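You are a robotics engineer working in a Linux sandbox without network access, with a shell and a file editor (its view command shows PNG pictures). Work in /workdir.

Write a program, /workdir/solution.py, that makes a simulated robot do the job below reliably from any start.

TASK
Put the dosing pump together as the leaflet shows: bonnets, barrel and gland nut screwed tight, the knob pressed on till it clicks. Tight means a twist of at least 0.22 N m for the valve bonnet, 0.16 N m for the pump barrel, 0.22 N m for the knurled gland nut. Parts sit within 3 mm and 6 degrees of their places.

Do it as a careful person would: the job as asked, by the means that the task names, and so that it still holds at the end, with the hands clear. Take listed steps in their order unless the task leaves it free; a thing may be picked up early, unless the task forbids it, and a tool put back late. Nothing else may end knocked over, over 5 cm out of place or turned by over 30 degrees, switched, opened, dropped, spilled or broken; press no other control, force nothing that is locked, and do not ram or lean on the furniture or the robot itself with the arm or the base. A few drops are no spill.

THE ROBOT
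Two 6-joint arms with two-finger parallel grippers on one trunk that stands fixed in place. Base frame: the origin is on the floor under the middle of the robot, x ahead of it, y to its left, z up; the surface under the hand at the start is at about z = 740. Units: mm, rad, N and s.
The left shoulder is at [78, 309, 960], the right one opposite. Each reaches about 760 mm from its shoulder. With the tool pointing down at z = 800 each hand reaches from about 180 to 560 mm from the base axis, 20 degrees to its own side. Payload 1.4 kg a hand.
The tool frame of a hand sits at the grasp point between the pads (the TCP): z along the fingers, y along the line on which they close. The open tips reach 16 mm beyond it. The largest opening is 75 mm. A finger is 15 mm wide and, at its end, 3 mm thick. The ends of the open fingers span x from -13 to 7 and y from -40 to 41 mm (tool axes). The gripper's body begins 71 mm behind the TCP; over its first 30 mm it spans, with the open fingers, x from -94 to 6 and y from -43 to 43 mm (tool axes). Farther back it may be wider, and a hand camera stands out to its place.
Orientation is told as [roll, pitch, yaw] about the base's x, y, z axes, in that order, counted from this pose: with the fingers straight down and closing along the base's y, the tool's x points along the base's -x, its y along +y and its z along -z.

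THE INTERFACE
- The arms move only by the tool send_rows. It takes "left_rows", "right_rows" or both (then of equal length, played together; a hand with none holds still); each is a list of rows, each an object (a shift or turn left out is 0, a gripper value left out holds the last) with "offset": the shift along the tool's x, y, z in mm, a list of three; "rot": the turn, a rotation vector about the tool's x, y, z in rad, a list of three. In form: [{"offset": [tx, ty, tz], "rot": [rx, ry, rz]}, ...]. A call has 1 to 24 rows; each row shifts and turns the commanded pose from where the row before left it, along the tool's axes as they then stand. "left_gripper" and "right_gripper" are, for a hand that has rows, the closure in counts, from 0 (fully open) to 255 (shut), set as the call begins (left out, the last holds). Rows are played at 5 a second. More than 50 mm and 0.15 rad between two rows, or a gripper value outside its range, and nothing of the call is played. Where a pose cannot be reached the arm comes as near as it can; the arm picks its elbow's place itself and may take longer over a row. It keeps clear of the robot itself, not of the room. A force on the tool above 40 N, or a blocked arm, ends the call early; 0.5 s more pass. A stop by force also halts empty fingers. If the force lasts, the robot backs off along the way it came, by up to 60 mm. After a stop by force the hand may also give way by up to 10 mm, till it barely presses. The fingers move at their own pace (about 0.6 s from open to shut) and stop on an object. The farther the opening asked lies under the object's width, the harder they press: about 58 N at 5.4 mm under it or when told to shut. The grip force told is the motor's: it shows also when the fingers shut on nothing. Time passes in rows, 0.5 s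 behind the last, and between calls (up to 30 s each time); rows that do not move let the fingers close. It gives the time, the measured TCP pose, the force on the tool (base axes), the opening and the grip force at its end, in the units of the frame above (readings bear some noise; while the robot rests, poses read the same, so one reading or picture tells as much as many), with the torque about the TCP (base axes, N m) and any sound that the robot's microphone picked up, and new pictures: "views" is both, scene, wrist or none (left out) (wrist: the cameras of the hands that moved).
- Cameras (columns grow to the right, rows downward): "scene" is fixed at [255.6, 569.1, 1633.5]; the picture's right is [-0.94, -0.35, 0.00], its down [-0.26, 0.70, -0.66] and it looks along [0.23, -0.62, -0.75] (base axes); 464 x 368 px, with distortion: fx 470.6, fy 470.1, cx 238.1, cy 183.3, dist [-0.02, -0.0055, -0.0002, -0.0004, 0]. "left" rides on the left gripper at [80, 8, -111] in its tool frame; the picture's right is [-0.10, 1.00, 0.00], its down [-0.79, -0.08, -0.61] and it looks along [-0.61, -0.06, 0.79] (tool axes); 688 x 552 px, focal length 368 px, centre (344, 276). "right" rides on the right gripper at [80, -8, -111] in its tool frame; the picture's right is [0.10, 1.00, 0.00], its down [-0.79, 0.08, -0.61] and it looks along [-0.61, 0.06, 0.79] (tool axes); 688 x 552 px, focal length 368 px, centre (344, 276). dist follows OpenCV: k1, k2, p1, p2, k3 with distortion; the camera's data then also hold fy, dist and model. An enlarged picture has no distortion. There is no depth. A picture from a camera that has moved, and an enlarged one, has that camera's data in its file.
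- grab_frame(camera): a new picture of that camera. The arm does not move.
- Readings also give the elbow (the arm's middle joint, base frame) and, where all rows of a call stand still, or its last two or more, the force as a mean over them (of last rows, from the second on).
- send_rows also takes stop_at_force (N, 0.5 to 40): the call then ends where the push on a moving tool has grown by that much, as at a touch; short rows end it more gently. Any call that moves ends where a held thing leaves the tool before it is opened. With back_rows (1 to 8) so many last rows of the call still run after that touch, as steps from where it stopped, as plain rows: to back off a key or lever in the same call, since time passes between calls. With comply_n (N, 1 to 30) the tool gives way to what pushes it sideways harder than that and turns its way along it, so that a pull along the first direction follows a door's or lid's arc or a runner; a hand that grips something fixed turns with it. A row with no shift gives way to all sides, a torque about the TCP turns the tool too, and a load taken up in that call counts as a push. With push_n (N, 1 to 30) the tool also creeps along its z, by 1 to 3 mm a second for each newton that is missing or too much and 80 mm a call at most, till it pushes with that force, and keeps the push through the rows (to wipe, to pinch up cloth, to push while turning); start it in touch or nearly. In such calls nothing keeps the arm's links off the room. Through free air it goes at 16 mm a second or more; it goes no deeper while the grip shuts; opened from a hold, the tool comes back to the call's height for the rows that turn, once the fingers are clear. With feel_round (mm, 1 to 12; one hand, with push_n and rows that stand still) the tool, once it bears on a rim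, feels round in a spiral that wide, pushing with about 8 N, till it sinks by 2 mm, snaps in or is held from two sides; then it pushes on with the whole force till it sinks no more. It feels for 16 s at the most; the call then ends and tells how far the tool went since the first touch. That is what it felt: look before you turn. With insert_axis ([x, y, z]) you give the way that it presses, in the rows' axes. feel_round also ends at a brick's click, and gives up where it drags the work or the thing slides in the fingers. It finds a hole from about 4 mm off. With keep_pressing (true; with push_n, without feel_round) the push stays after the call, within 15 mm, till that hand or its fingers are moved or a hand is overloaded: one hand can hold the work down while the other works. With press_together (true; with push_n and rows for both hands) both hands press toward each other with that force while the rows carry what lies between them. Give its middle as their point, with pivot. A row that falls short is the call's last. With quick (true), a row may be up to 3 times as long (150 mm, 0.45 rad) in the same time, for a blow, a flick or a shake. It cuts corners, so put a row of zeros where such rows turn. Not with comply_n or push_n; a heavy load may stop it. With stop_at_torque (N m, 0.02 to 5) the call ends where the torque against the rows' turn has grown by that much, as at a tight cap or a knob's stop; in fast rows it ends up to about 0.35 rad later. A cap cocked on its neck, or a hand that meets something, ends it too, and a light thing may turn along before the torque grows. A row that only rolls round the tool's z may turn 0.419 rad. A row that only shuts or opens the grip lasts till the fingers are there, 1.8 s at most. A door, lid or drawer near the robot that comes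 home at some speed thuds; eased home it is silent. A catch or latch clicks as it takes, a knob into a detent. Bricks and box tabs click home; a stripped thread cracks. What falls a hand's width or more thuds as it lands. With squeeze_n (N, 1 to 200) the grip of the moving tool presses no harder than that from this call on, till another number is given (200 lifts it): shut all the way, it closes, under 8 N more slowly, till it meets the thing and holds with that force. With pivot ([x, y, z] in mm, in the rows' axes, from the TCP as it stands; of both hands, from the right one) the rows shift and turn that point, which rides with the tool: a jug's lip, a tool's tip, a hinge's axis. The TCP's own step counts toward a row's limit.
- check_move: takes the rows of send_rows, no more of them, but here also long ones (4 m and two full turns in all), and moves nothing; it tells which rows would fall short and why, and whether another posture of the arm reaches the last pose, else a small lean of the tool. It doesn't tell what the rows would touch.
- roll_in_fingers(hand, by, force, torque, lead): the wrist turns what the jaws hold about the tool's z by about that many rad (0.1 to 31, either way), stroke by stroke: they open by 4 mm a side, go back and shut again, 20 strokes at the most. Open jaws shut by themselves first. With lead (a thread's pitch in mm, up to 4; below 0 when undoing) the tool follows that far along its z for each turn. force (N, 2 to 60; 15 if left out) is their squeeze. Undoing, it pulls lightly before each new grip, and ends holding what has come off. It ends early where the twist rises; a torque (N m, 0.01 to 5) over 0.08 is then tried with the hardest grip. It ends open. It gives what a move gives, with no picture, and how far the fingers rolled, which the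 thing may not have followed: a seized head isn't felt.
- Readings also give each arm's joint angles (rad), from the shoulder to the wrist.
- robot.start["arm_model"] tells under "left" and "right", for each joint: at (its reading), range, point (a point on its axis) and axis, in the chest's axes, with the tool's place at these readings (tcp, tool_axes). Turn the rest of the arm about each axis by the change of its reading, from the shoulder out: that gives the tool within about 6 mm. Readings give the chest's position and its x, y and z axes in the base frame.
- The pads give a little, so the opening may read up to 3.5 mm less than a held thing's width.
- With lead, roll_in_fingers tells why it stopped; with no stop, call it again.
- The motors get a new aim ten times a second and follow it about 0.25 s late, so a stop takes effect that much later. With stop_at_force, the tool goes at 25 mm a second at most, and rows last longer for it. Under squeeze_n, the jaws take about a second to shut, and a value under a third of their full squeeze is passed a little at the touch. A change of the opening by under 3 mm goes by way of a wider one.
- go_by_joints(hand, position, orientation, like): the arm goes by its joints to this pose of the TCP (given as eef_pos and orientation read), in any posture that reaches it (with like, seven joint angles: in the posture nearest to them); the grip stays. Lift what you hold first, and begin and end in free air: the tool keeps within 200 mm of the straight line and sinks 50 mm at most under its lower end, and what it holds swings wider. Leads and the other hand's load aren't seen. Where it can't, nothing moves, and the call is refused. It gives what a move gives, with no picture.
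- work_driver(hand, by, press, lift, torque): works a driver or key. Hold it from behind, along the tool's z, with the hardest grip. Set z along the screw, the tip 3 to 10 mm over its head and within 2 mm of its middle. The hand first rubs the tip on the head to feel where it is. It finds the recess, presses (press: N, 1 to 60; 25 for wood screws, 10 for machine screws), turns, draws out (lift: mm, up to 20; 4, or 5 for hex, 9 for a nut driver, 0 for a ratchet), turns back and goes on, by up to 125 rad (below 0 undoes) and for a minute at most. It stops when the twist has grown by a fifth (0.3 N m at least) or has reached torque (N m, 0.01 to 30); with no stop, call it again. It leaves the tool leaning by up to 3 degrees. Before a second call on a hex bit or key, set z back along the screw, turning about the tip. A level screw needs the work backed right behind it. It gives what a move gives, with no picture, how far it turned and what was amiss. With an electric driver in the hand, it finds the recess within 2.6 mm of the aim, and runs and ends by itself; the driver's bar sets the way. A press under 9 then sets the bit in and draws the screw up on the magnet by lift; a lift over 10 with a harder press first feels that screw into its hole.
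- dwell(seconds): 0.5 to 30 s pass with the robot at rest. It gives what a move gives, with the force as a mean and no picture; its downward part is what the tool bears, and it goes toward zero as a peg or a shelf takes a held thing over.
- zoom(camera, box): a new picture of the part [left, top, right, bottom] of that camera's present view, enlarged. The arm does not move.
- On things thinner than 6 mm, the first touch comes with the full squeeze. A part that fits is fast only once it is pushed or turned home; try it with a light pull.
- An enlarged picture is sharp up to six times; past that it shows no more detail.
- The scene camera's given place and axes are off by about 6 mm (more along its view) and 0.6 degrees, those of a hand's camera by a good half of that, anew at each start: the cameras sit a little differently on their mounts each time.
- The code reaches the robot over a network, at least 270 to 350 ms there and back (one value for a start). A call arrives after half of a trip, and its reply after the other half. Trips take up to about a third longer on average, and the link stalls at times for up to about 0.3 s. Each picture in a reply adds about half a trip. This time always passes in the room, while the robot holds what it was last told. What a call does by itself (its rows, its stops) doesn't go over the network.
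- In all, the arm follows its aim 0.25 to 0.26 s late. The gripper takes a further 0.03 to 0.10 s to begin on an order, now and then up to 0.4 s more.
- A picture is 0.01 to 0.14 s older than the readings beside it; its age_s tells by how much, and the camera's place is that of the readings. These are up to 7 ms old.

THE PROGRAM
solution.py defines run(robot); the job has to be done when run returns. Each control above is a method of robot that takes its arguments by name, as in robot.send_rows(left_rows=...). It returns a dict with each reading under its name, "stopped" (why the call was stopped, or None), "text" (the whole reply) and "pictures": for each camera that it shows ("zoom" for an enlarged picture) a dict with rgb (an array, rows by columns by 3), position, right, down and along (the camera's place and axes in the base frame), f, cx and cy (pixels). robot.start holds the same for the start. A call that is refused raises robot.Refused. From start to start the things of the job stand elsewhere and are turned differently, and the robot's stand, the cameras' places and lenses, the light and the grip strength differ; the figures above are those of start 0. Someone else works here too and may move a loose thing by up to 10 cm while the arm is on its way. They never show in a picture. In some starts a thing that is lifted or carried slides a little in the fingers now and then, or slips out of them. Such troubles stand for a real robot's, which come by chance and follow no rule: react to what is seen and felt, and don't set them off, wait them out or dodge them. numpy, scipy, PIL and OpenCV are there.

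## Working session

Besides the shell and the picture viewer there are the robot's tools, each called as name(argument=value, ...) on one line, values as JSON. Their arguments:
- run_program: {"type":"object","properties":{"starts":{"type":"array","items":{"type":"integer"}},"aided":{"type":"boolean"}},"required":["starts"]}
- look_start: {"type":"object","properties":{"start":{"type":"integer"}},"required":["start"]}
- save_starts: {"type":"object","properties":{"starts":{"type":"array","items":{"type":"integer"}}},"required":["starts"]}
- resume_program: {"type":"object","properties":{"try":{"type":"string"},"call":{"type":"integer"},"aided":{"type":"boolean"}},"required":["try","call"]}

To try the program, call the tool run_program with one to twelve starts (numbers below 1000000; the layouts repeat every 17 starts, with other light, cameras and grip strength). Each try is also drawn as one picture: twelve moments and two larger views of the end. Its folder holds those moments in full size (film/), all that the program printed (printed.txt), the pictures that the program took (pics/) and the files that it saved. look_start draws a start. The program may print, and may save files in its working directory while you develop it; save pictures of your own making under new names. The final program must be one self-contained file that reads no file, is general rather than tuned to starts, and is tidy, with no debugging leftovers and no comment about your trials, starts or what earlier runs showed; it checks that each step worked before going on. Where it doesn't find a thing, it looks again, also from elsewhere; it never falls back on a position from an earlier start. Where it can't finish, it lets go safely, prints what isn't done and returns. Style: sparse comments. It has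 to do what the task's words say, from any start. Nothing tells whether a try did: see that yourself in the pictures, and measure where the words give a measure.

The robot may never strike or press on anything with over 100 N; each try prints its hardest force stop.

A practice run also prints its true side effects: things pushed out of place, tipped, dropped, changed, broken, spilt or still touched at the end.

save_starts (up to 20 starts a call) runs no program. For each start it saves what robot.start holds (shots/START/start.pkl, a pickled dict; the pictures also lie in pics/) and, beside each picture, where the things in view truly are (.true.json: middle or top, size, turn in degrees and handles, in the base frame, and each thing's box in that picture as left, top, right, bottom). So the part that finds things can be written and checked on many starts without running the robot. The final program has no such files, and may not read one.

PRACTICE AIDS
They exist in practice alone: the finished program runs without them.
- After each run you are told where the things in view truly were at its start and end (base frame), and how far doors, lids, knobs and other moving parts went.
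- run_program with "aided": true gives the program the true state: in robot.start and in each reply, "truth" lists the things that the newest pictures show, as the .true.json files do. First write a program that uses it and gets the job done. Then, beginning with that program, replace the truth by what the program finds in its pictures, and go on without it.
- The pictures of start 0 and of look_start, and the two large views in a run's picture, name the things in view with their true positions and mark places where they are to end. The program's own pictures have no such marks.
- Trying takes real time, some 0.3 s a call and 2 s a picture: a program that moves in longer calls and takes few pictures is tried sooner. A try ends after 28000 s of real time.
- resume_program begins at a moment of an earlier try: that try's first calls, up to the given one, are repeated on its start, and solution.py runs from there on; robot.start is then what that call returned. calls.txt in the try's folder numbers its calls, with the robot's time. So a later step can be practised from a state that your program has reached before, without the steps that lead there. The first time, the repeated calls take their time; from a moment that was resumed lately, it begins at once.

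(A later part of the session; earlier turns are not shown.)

View /workdir/v/a.png

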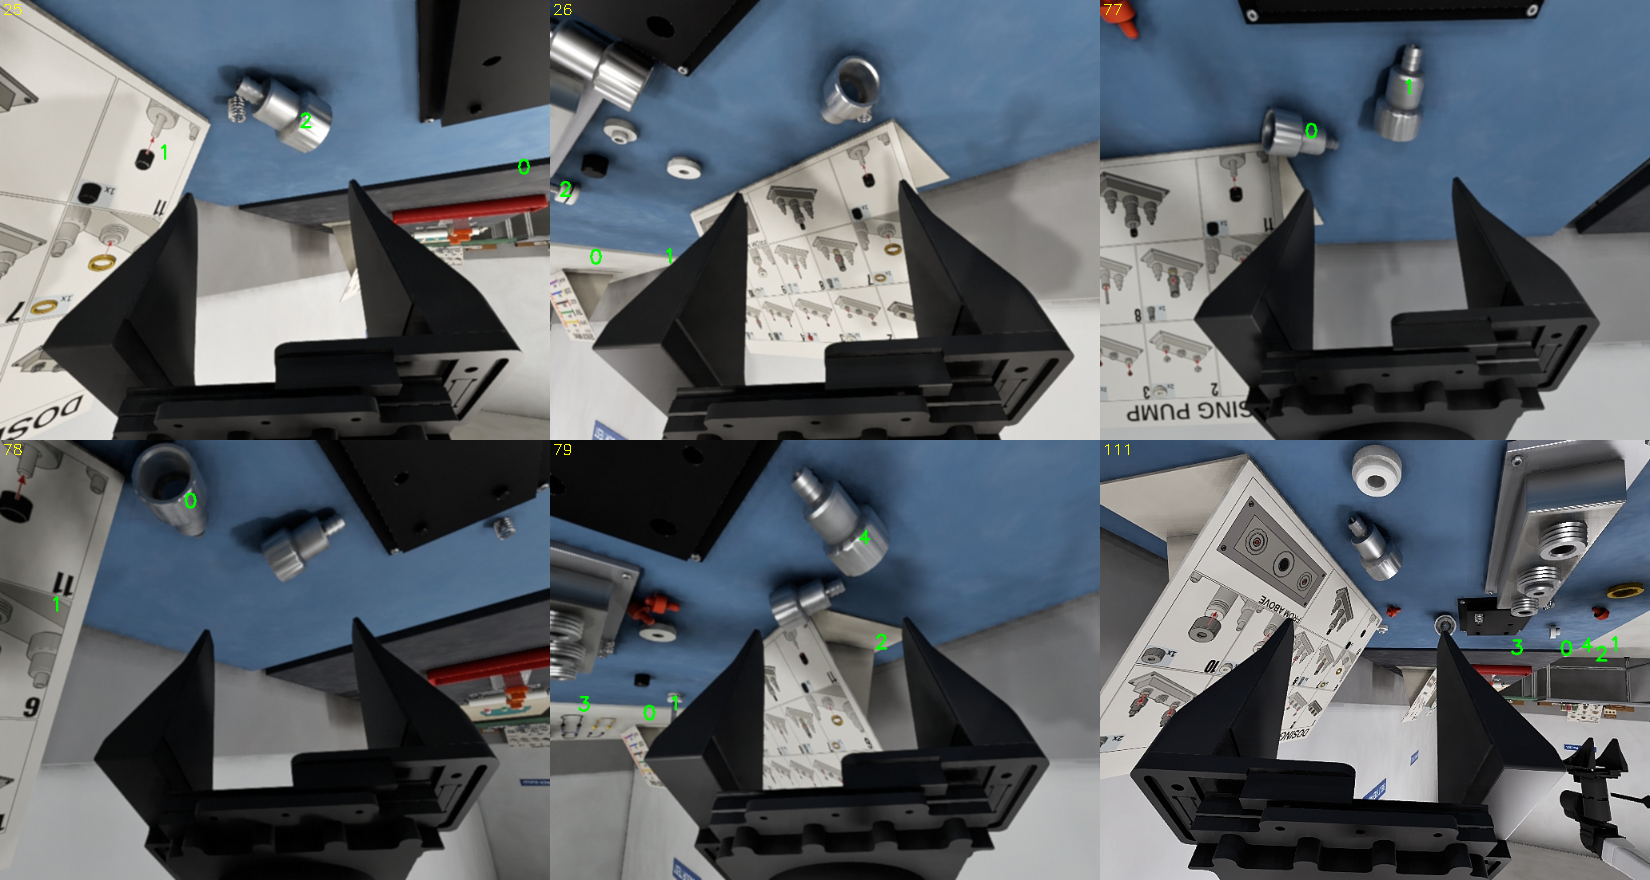

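```bash
cd /workdir && ls && wc -l src/*.py && cat src/job.py
```

```text
__pycache__
an1.py
an10.py
an11.py
an12.py
an13.py
an14.py
an15.py
an16.py
an17.py
an18.py
an19.py
an2.py
an20.py
an21.py
an22.py
an3.py
an4.py
an5.py
an6.py
an7.py
an8.py
an9.py
bak
build.sh
bundle.py
data
dr0.py
dr1.py
dr2.py
dt.py
dt2.py
e1.py
e2.py
e3.py
e4.py
ed.py
ex1.py
ex10.py
ex11.py
ex12.py
ex13.py
ex14.py
ex15.py
ex16.py
ex17.py
ex2.py
ex3.py
ex4.py
ex5.py
ex6.py
ex7.py
ex8.py
ex9.py
fb.py
fit1.py
fit2.py
fit3.py
fitlib.py
jt.py
kp.py
lay.py
lg.sh
lib.py
mont.py
ov.py
pics
pv.py
rb.py
rect.py
refit.py
runs
shapes0.py
shapes1.py
shots
solution.py
sp1.py
sp2.py
src
start0
sv.py
sv2.py
t10.py
t11.py
t12.py
t13.py
t14.py
t5.py
t6.py
t7.py
t8.py
t9.py
t_kin.py
t_reach.py
tr.py
v
z1.py
z2.py
z3.py
z4.py
z5.py
z6.py
z7.py
   226 src/arm.py
    59 src/coil.py
    86 src/dev.py
    41 src/ex0.py
   737 src/job.py
   128 src/kin.py
   189 src/plan.py
   355 src/scene.py
   125 src/shapes.py
   286 src/vision.py
   190 src/world.py
  2422 total


# Survey poses: distance and bearing from the shoulder, height, lean, turn of the heading.
SURVEY = [(320, 45, 960, 0, -10), (455, 40, 1000, 24, 0), (455, 8, 1000, 24, 0), (455, -24, 1000, 24, 0),
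          (320, -42, 960, 0, 10), (240, -5, 910, -25, 0)]
FLAT = np.array([[np.cos(a), np.sin(a), 0] for a in np.arange(12) * np.pi / 12])


def cheapest(options):
    return min(options, key=lambda option: option[0], default=(np.inf,))


class Cell:
    """Both arms over the table: moving about and looking."""

    def __init__(self, robot):
        self.scene = Scene()
        self.arms = [Arm(robot, self.scene, hand) for hand in ("right", "left")]
        self.parked, self.sweeps = set(), 0

    @property
    def carrier(self):
        return next((arm for arm in self.arms if arm.load is not None), None)

    def solids(self, *but):
        return [solid for solid in self.scene.things + self.scene.boxes if solid not in but]

    def go(self, arm, T, **options):
        for other in self.arms:
            if other is not arm:
                self.park(other)
        self.parked.discard(arm)
        arm.follow(route(arm, T, self.solids(), options.get("opening", round(arm.width))), **options)

    def park(self, arm):
        if arm not in self.parked:
            arm.follow(route(arm, pose(attitude(arm.side * 1.1, .1), [200, 570 * arm.side, 990]), self.solids(), 40))
            self.parked.add(arm)

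    def look_from(self, arm, T):
        self.go(arm, T, still=4, views="wrist", **{"opening": 75} if arm.load is None else {})
        picture = arm.reply["pictures"][arm.hand]
        if arm.rig.finger_mount is arm.rig.told_mount and arm.load is None:
            arm.find_fingers()
        return arm.develop(picture)

    def sweep(self):
        """Arms and poses that show the whole table, from other places each time."""
        swing, self.sweeps = (0, 13, -9)[self.sweeps % 3], self.sweeps + 1
        for arm in self.arms:
            for distance, angle, height, lean, turn in SURVEY:
                a = rad(angle + swing) * arm.side
                place = np.r_[arm.chain.base + distance * np.array([np.cos(a), np.sin(a)]), height]
                T = pose(attitude(a + rad(turn) * arm.side, rad(lean)), place)
                if clearances(T, hand_points(75), self.solids()).min() > 15:
                    yield arm, T

    def viewpoints(self, place, pitch, turns):
        """Arms and poses that show a place from about that far off the vertical, from each of these sides."""
        for turn in turns:
            options = []
            for arm in [self.carrier] if self.carrier else self.arms:
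                heading = bearing(place[:2] - arm.chain.base) + turn
                for more, distance in product(rad([0, 10, 20, 30, 40]), (230, 280, 330)):
                    R = attitude(heading, pitch + more - rad(16 if arm.load is None else 8))
                    T = pose(R, place - distance * attitude(heading, pitch + more)[:, 2] - R @ arm.rig.mount[:3, 3])
                    cost = strain(arm, T)[1] + 3 * crowding(T, outline(arm, 75), self.solids()) + 3 * more + distance / 300
                    cost += .8 * (arm in self.parked) + 3 * screened(T @ arm.rig.mount, place, self.solids())
                    options.append((cost, arm, T))
            if np.isfinite(cheapest(options)[0]):
                yield cheapest(options)[1:]

    def survey(self):
        looks = []
        while self.scene.pump is None:
            if self.sweeps == 3:
                raise Trouble("the pump's body can't be found")
            looks = [self.look_from(arm, T) for arm, T in self.sweep()]
            self.scene.make_sense(looks)
        for place in self.scene.glints(looks):
            if len(self.scene.of("spring")) < 2:
                self.seek_spring(place)

    def coil_at(self, place, axes, turn):
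        """The spring near a place, if there is one, and the line of sight to it."""
        for arm, T in islice(self.viewpoints(place, rad(12), (turn, turn / 2, -turn)), 1):
            self.observe(arm, self.look_from(arm, T))
            look = arm.close_up(place[None], 30)
            C, hint = look.camera, Thing(World(), SHAPES["spring"], place, UP, None, 1)
            middle, clear = apply(inv(C), place), self.scene.unhidden(look, hint, -8)
            sight = fit_coil(look.view, middle, axes @ C[:3, :3], 14, lambda P: clear(P - middle))
            sight = fit_coil(look.view, sight.middle, sight.axis, 2, lambda P: clear(P - middle))
            log("spring?", place, sight.score, apply(C, sight.middle), C[:3, :3] @ sight.axis)
            if sight.score > LEAST["spring"] and all(norm(apply(C, sight.middle) - t.middle) > 10 for t in self.scene.things):
                return self.scene.settle(look, sight), C[:3, :3] @ unit(sight.middle)
        return None, None

    def seek_spring(self, place, turn=0):
        """A coil looks the same when mirrored along the line of sight: one that seems to lie gets a second look."""
        if any(norm(level(spring.middle - place)) < 12 for spring in self.scene.of("spring")):
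            return None
        spring, ray = self.coil_at(place, np.vstack([UP, FLAT]), turn)
        if spring is not None and spring.axis is not UP:
            self.scene.forget(spring)
            axes = np.array([spring.axis, spring.axis - 2 * ray * (ray @ spring.axis)])
            second = self.coil_at(spring.middle.copy(), axes, turn + np.copysign(1, spring.middle[1]))[0]
            if second is not None:
                return second
            self.scene.things.append(spring)
        return spring

    def spot(self, arm, look, kind, anyhow, near=None):
        """Add a part that the picture shows where nothing is known to be, if an enlarged picture bears it out."""
        shape, C = SHAPES[kind], look.camera
        sights = self.scene.strays(look, shape, anyhow)
        for sight in [s for s in sights if near is None or norm(apply(C, s.middle) - near) < 130][:3]:
            close = arm.close_up(apply(C, part_points(shape, sight.middle, sight.axis)), 10)
            for density, slack in ((2, 2), (3, .5)):
                sight = close.view.reduced(sight.middle[2], density).refine(shape, sight.middle, sight.axis, slack, .1)
            log("stray?", kind, sight.score, quality(close.view.reduced(sight.middle[2], 1.2), sight), apply(C, sight.middle), C[:3, :3] @ sight.axis)
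            if sight.score > LEAST.get(kind, .5) + .03:
                return self.scene.settle(close, sight)

    def search(self, kind, near=None):
        """Look for a loose part, first round a place and then all over the table; tells whether it is found."""
        log("SEARCH", kind, near)
        round_it = () if near is None else self.viewpoints(np.r_[near[:2], TABLE + 10], rad(10), (0, .8, -.8))
        for k, (arm, T) in enumerate(chain(round_it, self.sweep())):
            look = self.look_from(arm, T)
            self.observe(arm, look)
            if kind == "spring":
                found = any(self.seek_spring(place, .4 * (k % 3 - 1)) for place in self.scene.glints([look])[:3])
            else:
                found = self.spot(arm, look, kind, False) or self.spot(arm, look, kind, True)
            if found:
                return True
        return False

    def observe(self, arm, look, strained=False):
        """Update the scene and the pose of the load from a picture, and follow parts that someone has moved."""
        if strained:
            look.spread = Rig.STRAINED
        look.shows_load = arm.load is not None and self.check_load(arm, look)
        self.scene.track(look)
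        for thing in [] if strained else list(self.scene.things):
            if thing.loose and thing.kind != "spring" and not look.shows(thing) and self.scene.in_plain_view(look, thing):
                if self.spot(arm, look, thing.kind, False, thing.middle):
                    log("MOVED", thing.kind, thing.middle, self.scene.things[-1].middle)
                    self.scene.forget(thing)

    def check_load(self, arm, look):
        """Correct the load's pose in the fingers, also when it has slid; tells whether it is seen."""
        shape, middle, axis = arm.load
        M, view = arm.rig.mount, look.view

        def fit(middle, axis, slack):
            middle, axis = apply(inv(M), middle), axis @ M[:3, :3]
            if shape.kind == "spring":
                return fit_coil(view, middle, axis, 1.5 * slack)
            sight = view.reduced(140, 2).refine(shape, middle, axis, slack, depth=.02)
            return view.reduced(140, 5).refine(shape, sight.middle, sight.axis, .4, depth=.02)

        sight, least = fit(middle, axis, 2.5), LEAST.get(shape.kind, .5)
        if sight.score < least + .1 and shape.kind != "spring":
            slides = np.stack(np.meshgrid(np.arange(-10, 10.1), 0, np.arange(-6, 14.1)), -1).reshape(-1, 3)
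            guesses = []
            for angle in rad(np.arange(-45, 46, 5)):
                R = rot([0, angle, 0])
                places = PINCH + R @ (middle - PINCH) + slides
                values = merit(shape, view.reduced(140, 1.3).scores(shape, apply(inv(M), places), R @ axis @ M[:3, :3], 120))
                guesses.append((.06 * abs(angle) - values.max(), places[values.argmax()], R @ axis))
            slid = fit(*cheapest(guesses)[1:], 1.5)
            sight = slid if slid.score > max(sight.score, least) + .05 else sight
        R, ray = block_diag(M[:3, :3], M[:3, :3]), np.r_[sight.middle, 0, 0, 0]
        miss = np.r_[apply(M, sight.middle) - middle, M[:3, :3] @ sight.axis - axis]
        doubt = R @ (sight.covariance + .02 ** 2 * np.outer(ray, ray)) @ R.T
        log("   load", shape.kind, sight.score, miss[:3], np.degrees(miss[3:]))
        if sight.score > least:
            prior, down = np.diag(np.r_[.8, .3, .8, .03, .01, .03] ** 2), np.r_[arm.pose[2, :3], 0, 0, 0]
            if miss @ np.linalg.solve(prior + doubt, miss) > 20:
                prior = np.diag(np.r_[2, .3, 2, .15, .01, .15] ** 2) + 4 ** 2 * np.outer(down, down)
                log("   SLID")
            change = prior @ np.linalg.solve(prior + doubt, miss)
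            arm.load = Load(shape, middle + change[:3], unit(axis + change[3:]))
        view.hide(shape, apply(inv(M), arm.load.middle), arm.load.axis @ M[:3, :3])
        return sight.score > least

    def inspect(self, arm, thing=None):
        """Look at a thing and at the load, enlarged if the last picture doesn't show them; gives the picture used."""
        look, points = arm.glance(), []
        self.observe(arm, look)
        if thing in self.scene.things and not look.shows(thing):
            points.append(part_points(thing.shape, thing.middle, thing.axis))
        if arm.load is not None and not look.shows_load:
            points.append(apply(arm.pose, part_points(*arm.load)))
        if points:
            look = arm.close_up(np.vstack(points), 12)
            self.observe(arm, look)
        return look

    def hover(self, arm, T, thing=None, **options):
        """Come slowly down to a pose over a thing and look; the way further down is then rehearsed."""
        arm.tilt = arm.lean_in(T)
        self.go(arm, arm.tipped(shifted(T, RUN_UP * UP), 2 * arm.tilt), still=0, **options)
        arm.anchor()
        arm.follow(arm.line(arm.tipped(T, arm.tilt)), 2, 1, still=3, views="wrist")
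        return self.inspect(arm, thing)

    def back_off(self):
        """Rise clear of wherever a step went wrong."""
        for arm in self.arms:
            if arm not in self.parked:
                if arm.load is None:
                    arm.send(still=3, opening=min(75, round(arm.width) + 12))
                for _ in range(8):
                    if clearances(arm.pose, outline(arm, round(arm.width)), self.solids()).min() > 14:
                        break
                    T = arm.rig.tool(raised(arm, arm.q, arm.pose[2, 3] + 20, 0), arm.sense)
                    arm.follow(arm.line(T), 7, 5, still=0)
                arm.command = None


Hold = namedtuple("Hold", "cost arm load heading tilt")
DRAG = 70
SPOTS = np.array([[x, y, TABLE] for x in range(220, 460, 15) for y in range(-420, 421, 15)])


def headroom(shape, tilt=0):
    """How far the fingers rise to be well above a part that they were round."""
    return (shape.height - GRIP[shape.kind][0] if abs(np.sin(tilt)) < .5 else shape.radius) + 22


class Handling(Cell):
    """Taking parts and setting them down."""

    def __init__(self, robot):
        super().__init__(robot)
        self.used = []

    def round_about(self, thing):
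        """The solids other than a part itself and what it sits on."""
        return self.solids(*[t for t in self.scene.things if t is thing or not t.loose and norm(level(t.middle - thing.middle)) < 10])

    def holds(self, thing, solids):
        """All ways in which an arm can take a part; those that were tried in vain cost more."""
        shape, (tips, width) = thing.shape, GRIP[thing.kind]
        axes = [thing.axis] + [-thing.axis] * (thing.kind in ("spring", "ring"))
        ways = [(bearing(axis * side), side * np.arccos(axis[2])) for axis in axes for side in (1, -1)]
        if abs(thing.axis[2]) > .97:
            ways = [(None, np.pi * (thing.axis[2] < 0))]
        for arm, (heading, tilt) in product(self.arms, ways):
            outward = bearing(thing.middle[:2] - arm.chain.base)
            turns = TURNS if heading is None else np.array([(heading - outward + np.pi) % (2 * np.pi) - np.pi])
            for lean, far in product(LEANS, (False, True)):
                if far and lean < rad(45):
                    continue
                load = held(shape, lean, tips, tilt)
                load = at_the_tips(load, lean) if far else load
                cost, best = best_heading(arm, load, thing.middle, headroom(shape, tilt), [width + 14], solids, tilt, turns)
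                cost += sum(arm is old.arm and shape is old.load.shape and load.axis @ old.load.axis > .99 for old in self.used[:-1])
< truncated lines 378-581 >
...et(("piston", site), site).middle - base)
        return np.r_[base[:2], bottom + TRAVEL.get(kind, 0) + SHAPES[kind].height / 2 + height]

    def rise(self, kind, site):
        return max(thing.top for thing in self.stack(site)) + HOVER + SHAPES[kind].height / 2 - self.goal(kind, site)[2]

    def direct(self, holds, kind, site, *but):
        return self.best_hold(holds, self.goal(kind, site), self.rise(kind, site), self.solids(*but, *self.stack(site)), 6)

    def relay(self, thing, holds, site):
        """The cheapest way by a free spot on the table: its cost, the first hold and how the part is set down."""
        solids, best = self.solids(thing), (np.inf,)
        for cost, hold, middle, tilt, turns in self.settings(holds, solids, thing.axis is UP) if holds else []:
            if cost + 1 < best[0]:
                turned = rot((bearing(middle[:2] - hold.arm.chain.base) + turns[0]) * UP)
                axis = UP if abs(tilt) < .6 else turned @ [np.sin(tilt), 0, np.cos(tilt)]
                there = Thing(World(), thing.shape, middle, axis, None, 1)
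                rest = min(self.direct(self.holds(there, solids), thing.kind, site, thing)[0], 40 - 5 * axis[0])
                best = cheapest([best, (cost + rest, hold, middle, tilt, turns)])
                if best[0] < cheapest(holds).cost + (1.5 if thing.axis is UP else 9):
                    break
        return best

    def shift(self, thing, way):
        _, hold, *setting = way
        self.take(thing, hold)
        self.set_down(hold.arm, *setting)

    def fetch(self, kind, site):
        """Take a part in a way that suits its place, moving it to a better spot first if need be."""
        others = [port for port in self.sites(kind) if port is not site and (kind, port) not in self.fitted]
        for _ in range(5):
            if not self.scene.loose(kind) and not self.search(kind):
                raise Trouble(f"a {kind} can't be found")
            thing = min(self.scene.loose(kind), key=lambda t: norm(t.middle - site.middle) - sum(norm(t.middle - p.middle) for p in others))
            holds = list(self.holds(thing, self.round_about(thing)))
            cost, hold = self.direct(holds, kind, site, thing)
            way = self.relay(thing, holds, site) if cost > 3 else (np.inf,)
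            log("fetch", kind, cost, way[0], len(holds))
            if np.isfinite(cost) and cost < way[0] + 2:
                return self.take(thing, hold)
            if np.isinf(way[0]):
                if thing.shape.height < 2 * thing.shape.radius:
                    self.drag(thing)
                self.scene.forget(thing)
                raise Lost(kind, thing.middle, "can't be reached")
            self.shift(thing, way)
        raise Trouble(f"the {kind} can't be held as it has to go in")

    def clear_the_way(self):
        """Move the parts that the growing pump would shield while they can still be reached."""
        coming, gone = [], []
        for kind in PLACES:
            for thing in self.scene.loose(kind) if coming else []:
                if thing not in self.reachable and thing in self.scene.things:
                    self.reachable.append(thing)
                    later = self.solids(thing, *gone) + coming
                    if not any(hold.cost < 4 for hold in self.holds(thing, later)):
                        holds = list(self.holds(thing, self.solids(thing)))
                        log("shielded", kind, cheapest(holds)[0], cheapest(self.holds(thing, later))[0])
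                        if cheapest(holds)[0] < cheapest(self.holds(thing, later))[0] - 2:
                            way = self.relay(thing, holds, self.sites(kind)[0])
                            if np.isfinite(way[0]):
                                self.shift(thing, way)
            gone += self.scene.loose(kind)
            coming += [Thing(World(), SHAPES[kind], self.goal(kind, site), UP, None, 1)
                       for site in self.sites(kind) if (kind, site) not in self.fitted]

    def expect(self, kind, site, down=0):
        """Take a part to be on the pump, so far below its rest; of the piston only the top of its rod shows."""
        if (kind, site) in self.fitted:
            self.scene.forget(self.fitted[kind, site])
        middle = self.goal(kind, site) - down * UP
        if kind == "piston":
            spread = 2 if ("bush", site) in self.fitted else 5
            thing = self.scene.thing(SHAPES["rod"], np.r_[middle[:2], ROD], UP, ROD - SHAPES["rod"].height / 2, spread)
        else:
            thing = self.scene.thing(SHAPES[kind], middle, UP, None, 2)
        thing.loose, self.fitted[kind, site] = False, thing
        self.scene.things.append(thing)
        return thing

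    def sits(self, kind, site, down=0, arm=None):
        """Whether a part is in its place, by the arm's last picture or from other sides; None if it isn't seen at all."""
        thing, seen = self.expect(kind, site, down), None
        place = thing.middle.copy()
        for arm, T in chain([(arm, None)] * (arm is not None), self.viewpoints(place, rad(30), (0, .7, -.7))):
            if T is not None:
                self.look_from(arm, T)
            look = self.inspect(arm, thing)
            log("  sits?", kind, look.shows(thing), thing.middle - place, look.shows(thing) and np.degrees(look.tilt(thing)), truth(arm, kind, place))
            if look.shows(thing):
                seen = bool(kind == "piston" or norm(thing.middle - place) < 3 and look.tilt(thing) < rad(9))
                if seen:
                    break
        return seen

    def check(self, kind, site, arm=None):
        """Make sure that a part rests in its place; if it doesn't, it counts as loose again."""
        seen = self.sits(kind, site, 0, arm)
        if not seen:
            thing = self.fitted.pop((kind, site))
            self.done.discard((kind, site))
            if seen is None:
                self.scene.forget(thing)
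                raise Lost(kind, thing.middle, "isn't on the pump")
            thing.loose = True
            raise Trouble(f"the {kind} doesn't sit right")

    def insert(self, kind, site):
        arm, solids = self.carrier, self.solids(*self.stack(site))
        arm.clicked = False
        left = self.lower(arm, lambda height: self.goal(kind, site, height), self.rise(kind, site), solids, 1.4, 3)
        if kind == "knob":
            return self.press(arm, site)
        if 2.5 < left[2] < 7:
            arm.push(2.5)
            log("  pushed", apply(arm.pose, arm.load.middle) - self.goal(kind, site), arm.reply[arm.hand + "_ft_force"])
            arm.push(0)
        if 2 < left[2] < 12:
            look = arm.look()
            self.observe(arm, look, True)
            left = apply(look.camera @ inv(arm.rig.mount), arm.load.middle) - self.goal(kind, site)
        log("  seen", left, arm.reply[arm.hand + "_ft_force"], truth(arm, kind, site.middle))
        if left[2] > {"ring": 3.5, "piston": 12}.get(kind, 4.5) or norm(left[:2]) > {"piston": 12}.get(kind, 6):
            raise Trouble(f"the {kind} doesn't go in")
        self.expect(kind, site)
        self.let_go(arm)
        self.check(kind, site, arm)

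    def press(self, arm, site):
        """Press the knob on, harder and harder till it clicks."""
        for force in (4, 8, 12, 16, 20, 24):
            left = apply(arm.pose, arm.load.middle) - self.goal("knob", site)
            log("  press", force, left, arm.reply[arm.hand + "_ft_force"], arm.clicked, truth(arm, "knob"))
            if arm.clicked or norm(left[:2]) > 6 or left[2] < -14:
                break
            with suppress(Stopped):
                arm.push(force)
        arm.push(0)
        if not arm.clicked and apply(arm.pose, arm.load.middle)[2] > self.goal("knob", site)[2] - 1:
            raise Trouble("the knob doesn't go on")
        thing = self.expect("knob", site, TRAVEL["knob"])
        self.let_go(arm)
        if not self.sits("knob", site, TRAVEL["knob"], arm) and not arm.clicked:
            self.scene.forget(self.fitted.pop(("knob", site)))
            raise Lost("knob", thing.middle, "didn't click")

    def screw(self, kind, site):
        thing, (tips, width, twist) = self.fitted[kind, site], THREADS[kind]
        solids, rise, options = self.solids(*self.stack(site)), self.rise(kind, site) - tips + 7, []
        for arm, lean in product(self.arms, LEANS[LEANS >= 0]):
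            load = held(thing.shape, lean, tips)
            first, last, entry = widest_stroke(arm, load, self.goal(kind, site) - 4 * UP, rise, width + 12, solids)
            options.append((last - first + .5 * lean + .3 * (arm in self.parked), arm, load, first, last, entry))
        _, arm, load, first, last, entry = cheapest(options)
        log("screw", kind, arm.hand, np.degrees([slant(load), first, last, entry]))
        if first - last < .3:
            raise Trouble(f"there is no room to turn the {kind}")
        self.hover(arm, carrying(load, thing.middle + rise * UP, entry), thing, opening=width + 12, squeeze_n=30)
        start, heading, tight = (thing.middle + np.r_[site.middle[:2], thing.middle[2]]) / 2, entry, False
        arm.carry_on([carrying(load, start, heading)], 4)
        middle, before = start, self.turned[kind, site]
        while not tight and self.turned[kind, site] - before < 5.5 * np.pi:
            arm.follow(arm.rig.joints(carrying(load, middle, np.linspace(heading, first, 60)))[0], 35, 4, still=2)
            arm.send(still=6, opening=0)
            log("  shut", arm.width, arm.reply[arm.hand + "_finger_force"], apply(arm.pose, load.middle) - middle)
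            angle, tight = self.stroke(arm, middle, first - last, twist, SNUG - self.turned[kind, site])
            gripped, heading = arm.width > width - 5, first - angle
            self.turned[kind, site] += angle * gripped
            sunk = (self.turned[kind, site] - before) * PITCH / 2 / np.pi
            middle = np.r_[start[:2], max(start[2] - sunk, self.goal(kind, site)[2] - TRAVEL[kind])]
            self.expect(kind, site, self.goal(kind, site)[2] - middle[2])
            arm.release(width + 12)
            if not gripped:
                raise Trouble(f"the fingers came off the {kind}")
        arm.follow(arm.rig.joints(carrying(load, middle, np.linspace(heading, entry, 60)))[0], 35, 4, still=0)
        arm.follow(arm.line(carrying(load, middle + rise * UP, entry)), 8, 4, still=4, views="wrist")
        arm.command = None
        log("  screwed", np.degrees(self.turned[kind, site]), tight)
        home = self.sits(kind, site, TRAVEL[kind], arm) or self.turned[kind, site] > SNUG
        if not (tight and home):
            raise Trouble(f"the {kind} doesn't come tight in its place")

    def stroke(self, arm, middle, angle, twist, free):
        """Swing the shut hand clockwise round a part, in short steps beyond `free`; gives how far, and whether it is tight."""
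        start, width, aim, came = arm.pose, arm.width, 0, 0

        def swing(angles, **options):
            R = rot(np.multiply.outer(-angles, UP))
            sink = np.multiply.outer(1.5 + angles * PITCH / 2 / np.pi, UP)
            T = pose(R @ start[:3, :3], middle + R @ (start[:3, 3] - middle) - sink)
            with suppress(Stopped):
                arm.send(arm.lead(arm.rig.joints(T)[0]), **options)
            came = angles[-1] - rotvec(arm.pose[:3, :3] @ T[-1, :3, :3].T)[2]
            log("   turn", np.degrees([angles[-1], came]), arm.pose[:3, 3] - T[-1, :3, 3], arm.reply[arm.hand + "_ft_force"], arm.reply[arm.hand + "_wrist_torque"], arm.width)
            return came, arm.reply[arm.hand + "_wrist_torque"][2]

        while aim < angle - .01 and arm.width > width - 4:
            reach = min(np.clip(free - aim, rad(9), rad(88)), angle - aim)
            angles = np.linspace(aim, aim + reach, int(reach / rad(4)) + 2)[1:]
            came, torque = swing(angles, still=0, stop_at_torque=twist + .08)
            aim = angles[-1]
            if arm.reply["stopped"] or torque > twist:
                for aim in came + rad(np.arange(1.5, 7.6)):
                    came, torque = swing(np.array([aim]), still=2)
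                    if torque > twist + .17:
                        return came, True
        return came, False

    def audit(self):
        """After a mishap at the pump, look whether the parts that lie open on it are still in their places."""
        for (kind, site), thing in list(self.fitted.items()):
            if thing is self.stack(site)[-1] and kind not in TRAVEL:
                self.check(kind, site)
        self.unsure = False

    def advance(self, kind, site, regrip):
        """Do a step, from whatever state an earlier try of it has left."""
        if self.carrier and (regrip or self.missing or self.carrier.load.shape.kind != kind):
            self.put_away(self.carrier)
        while self.missing:
            self.search(*self.missing.pop())
        if self.unsure:
            self.audit()
        if (kind, site) not in self.fitted and not self.carrier and len(self.scene.of(kind)) < COUNT[kind]:
            with suppress(Trouble):
                self.check(kind, site)
        if (kind, site) not in self.fitted:
            if ("piston", site) in self.fitted:
                self.sits("piston", site)
            if not self.carrier:
                self.clear_the_way()
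                self.fetch(kind, site)
            self.unsure = True
            self.insert(kind, site)
        if kind in THREADS:
            self.screw(kind, site)
        self.unsure = False
        self.done.add((kind, site))

    def assemble(self):
        self.survey()
        self.missing = [(kind, None) for kind in PLACES for _ in range(COUNT[kind] - len(self.scene.of(kind)))]
        log([(t.kind, t.middle.round().tolist()) for t in self.scene.things])
        checkpoint(self)
        self.work()

    def work(self):
        failures, trouble = Counter(), None
        while self.to_do():
            step = self.to_do()[0]
            try:
                if trouble:
                    self.back_off()
                self.advance(*step, isinstance(trouble, Misheld) or failures[step] % 2 == 0)
                trouble, self.used = None, []
                checkpoint(self)
            except (Trouble, self.arms[0].robot.Refused) as mishap:
                log("TROUBLE", mishap)
                checkpoint(self)
                trouble = mishap
                failures[step] += 1
                if isinstance(trouble, Lost):
                    self.missing.append((trouble.kind, trouble.place))
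                if failures[step] > 9:
                    raise

    def withdraw(self):
        """Set down what is held, and take the hands clear."""
        for action in (self.back_off, lambda: self.carrier and self.put_away(self.carrier), self.back_off,
                       *[partial(self.park, arm) for arm in self.arms]):
            with suppress(Trouble, self.arms[0].robot.Refused):
                action()
```

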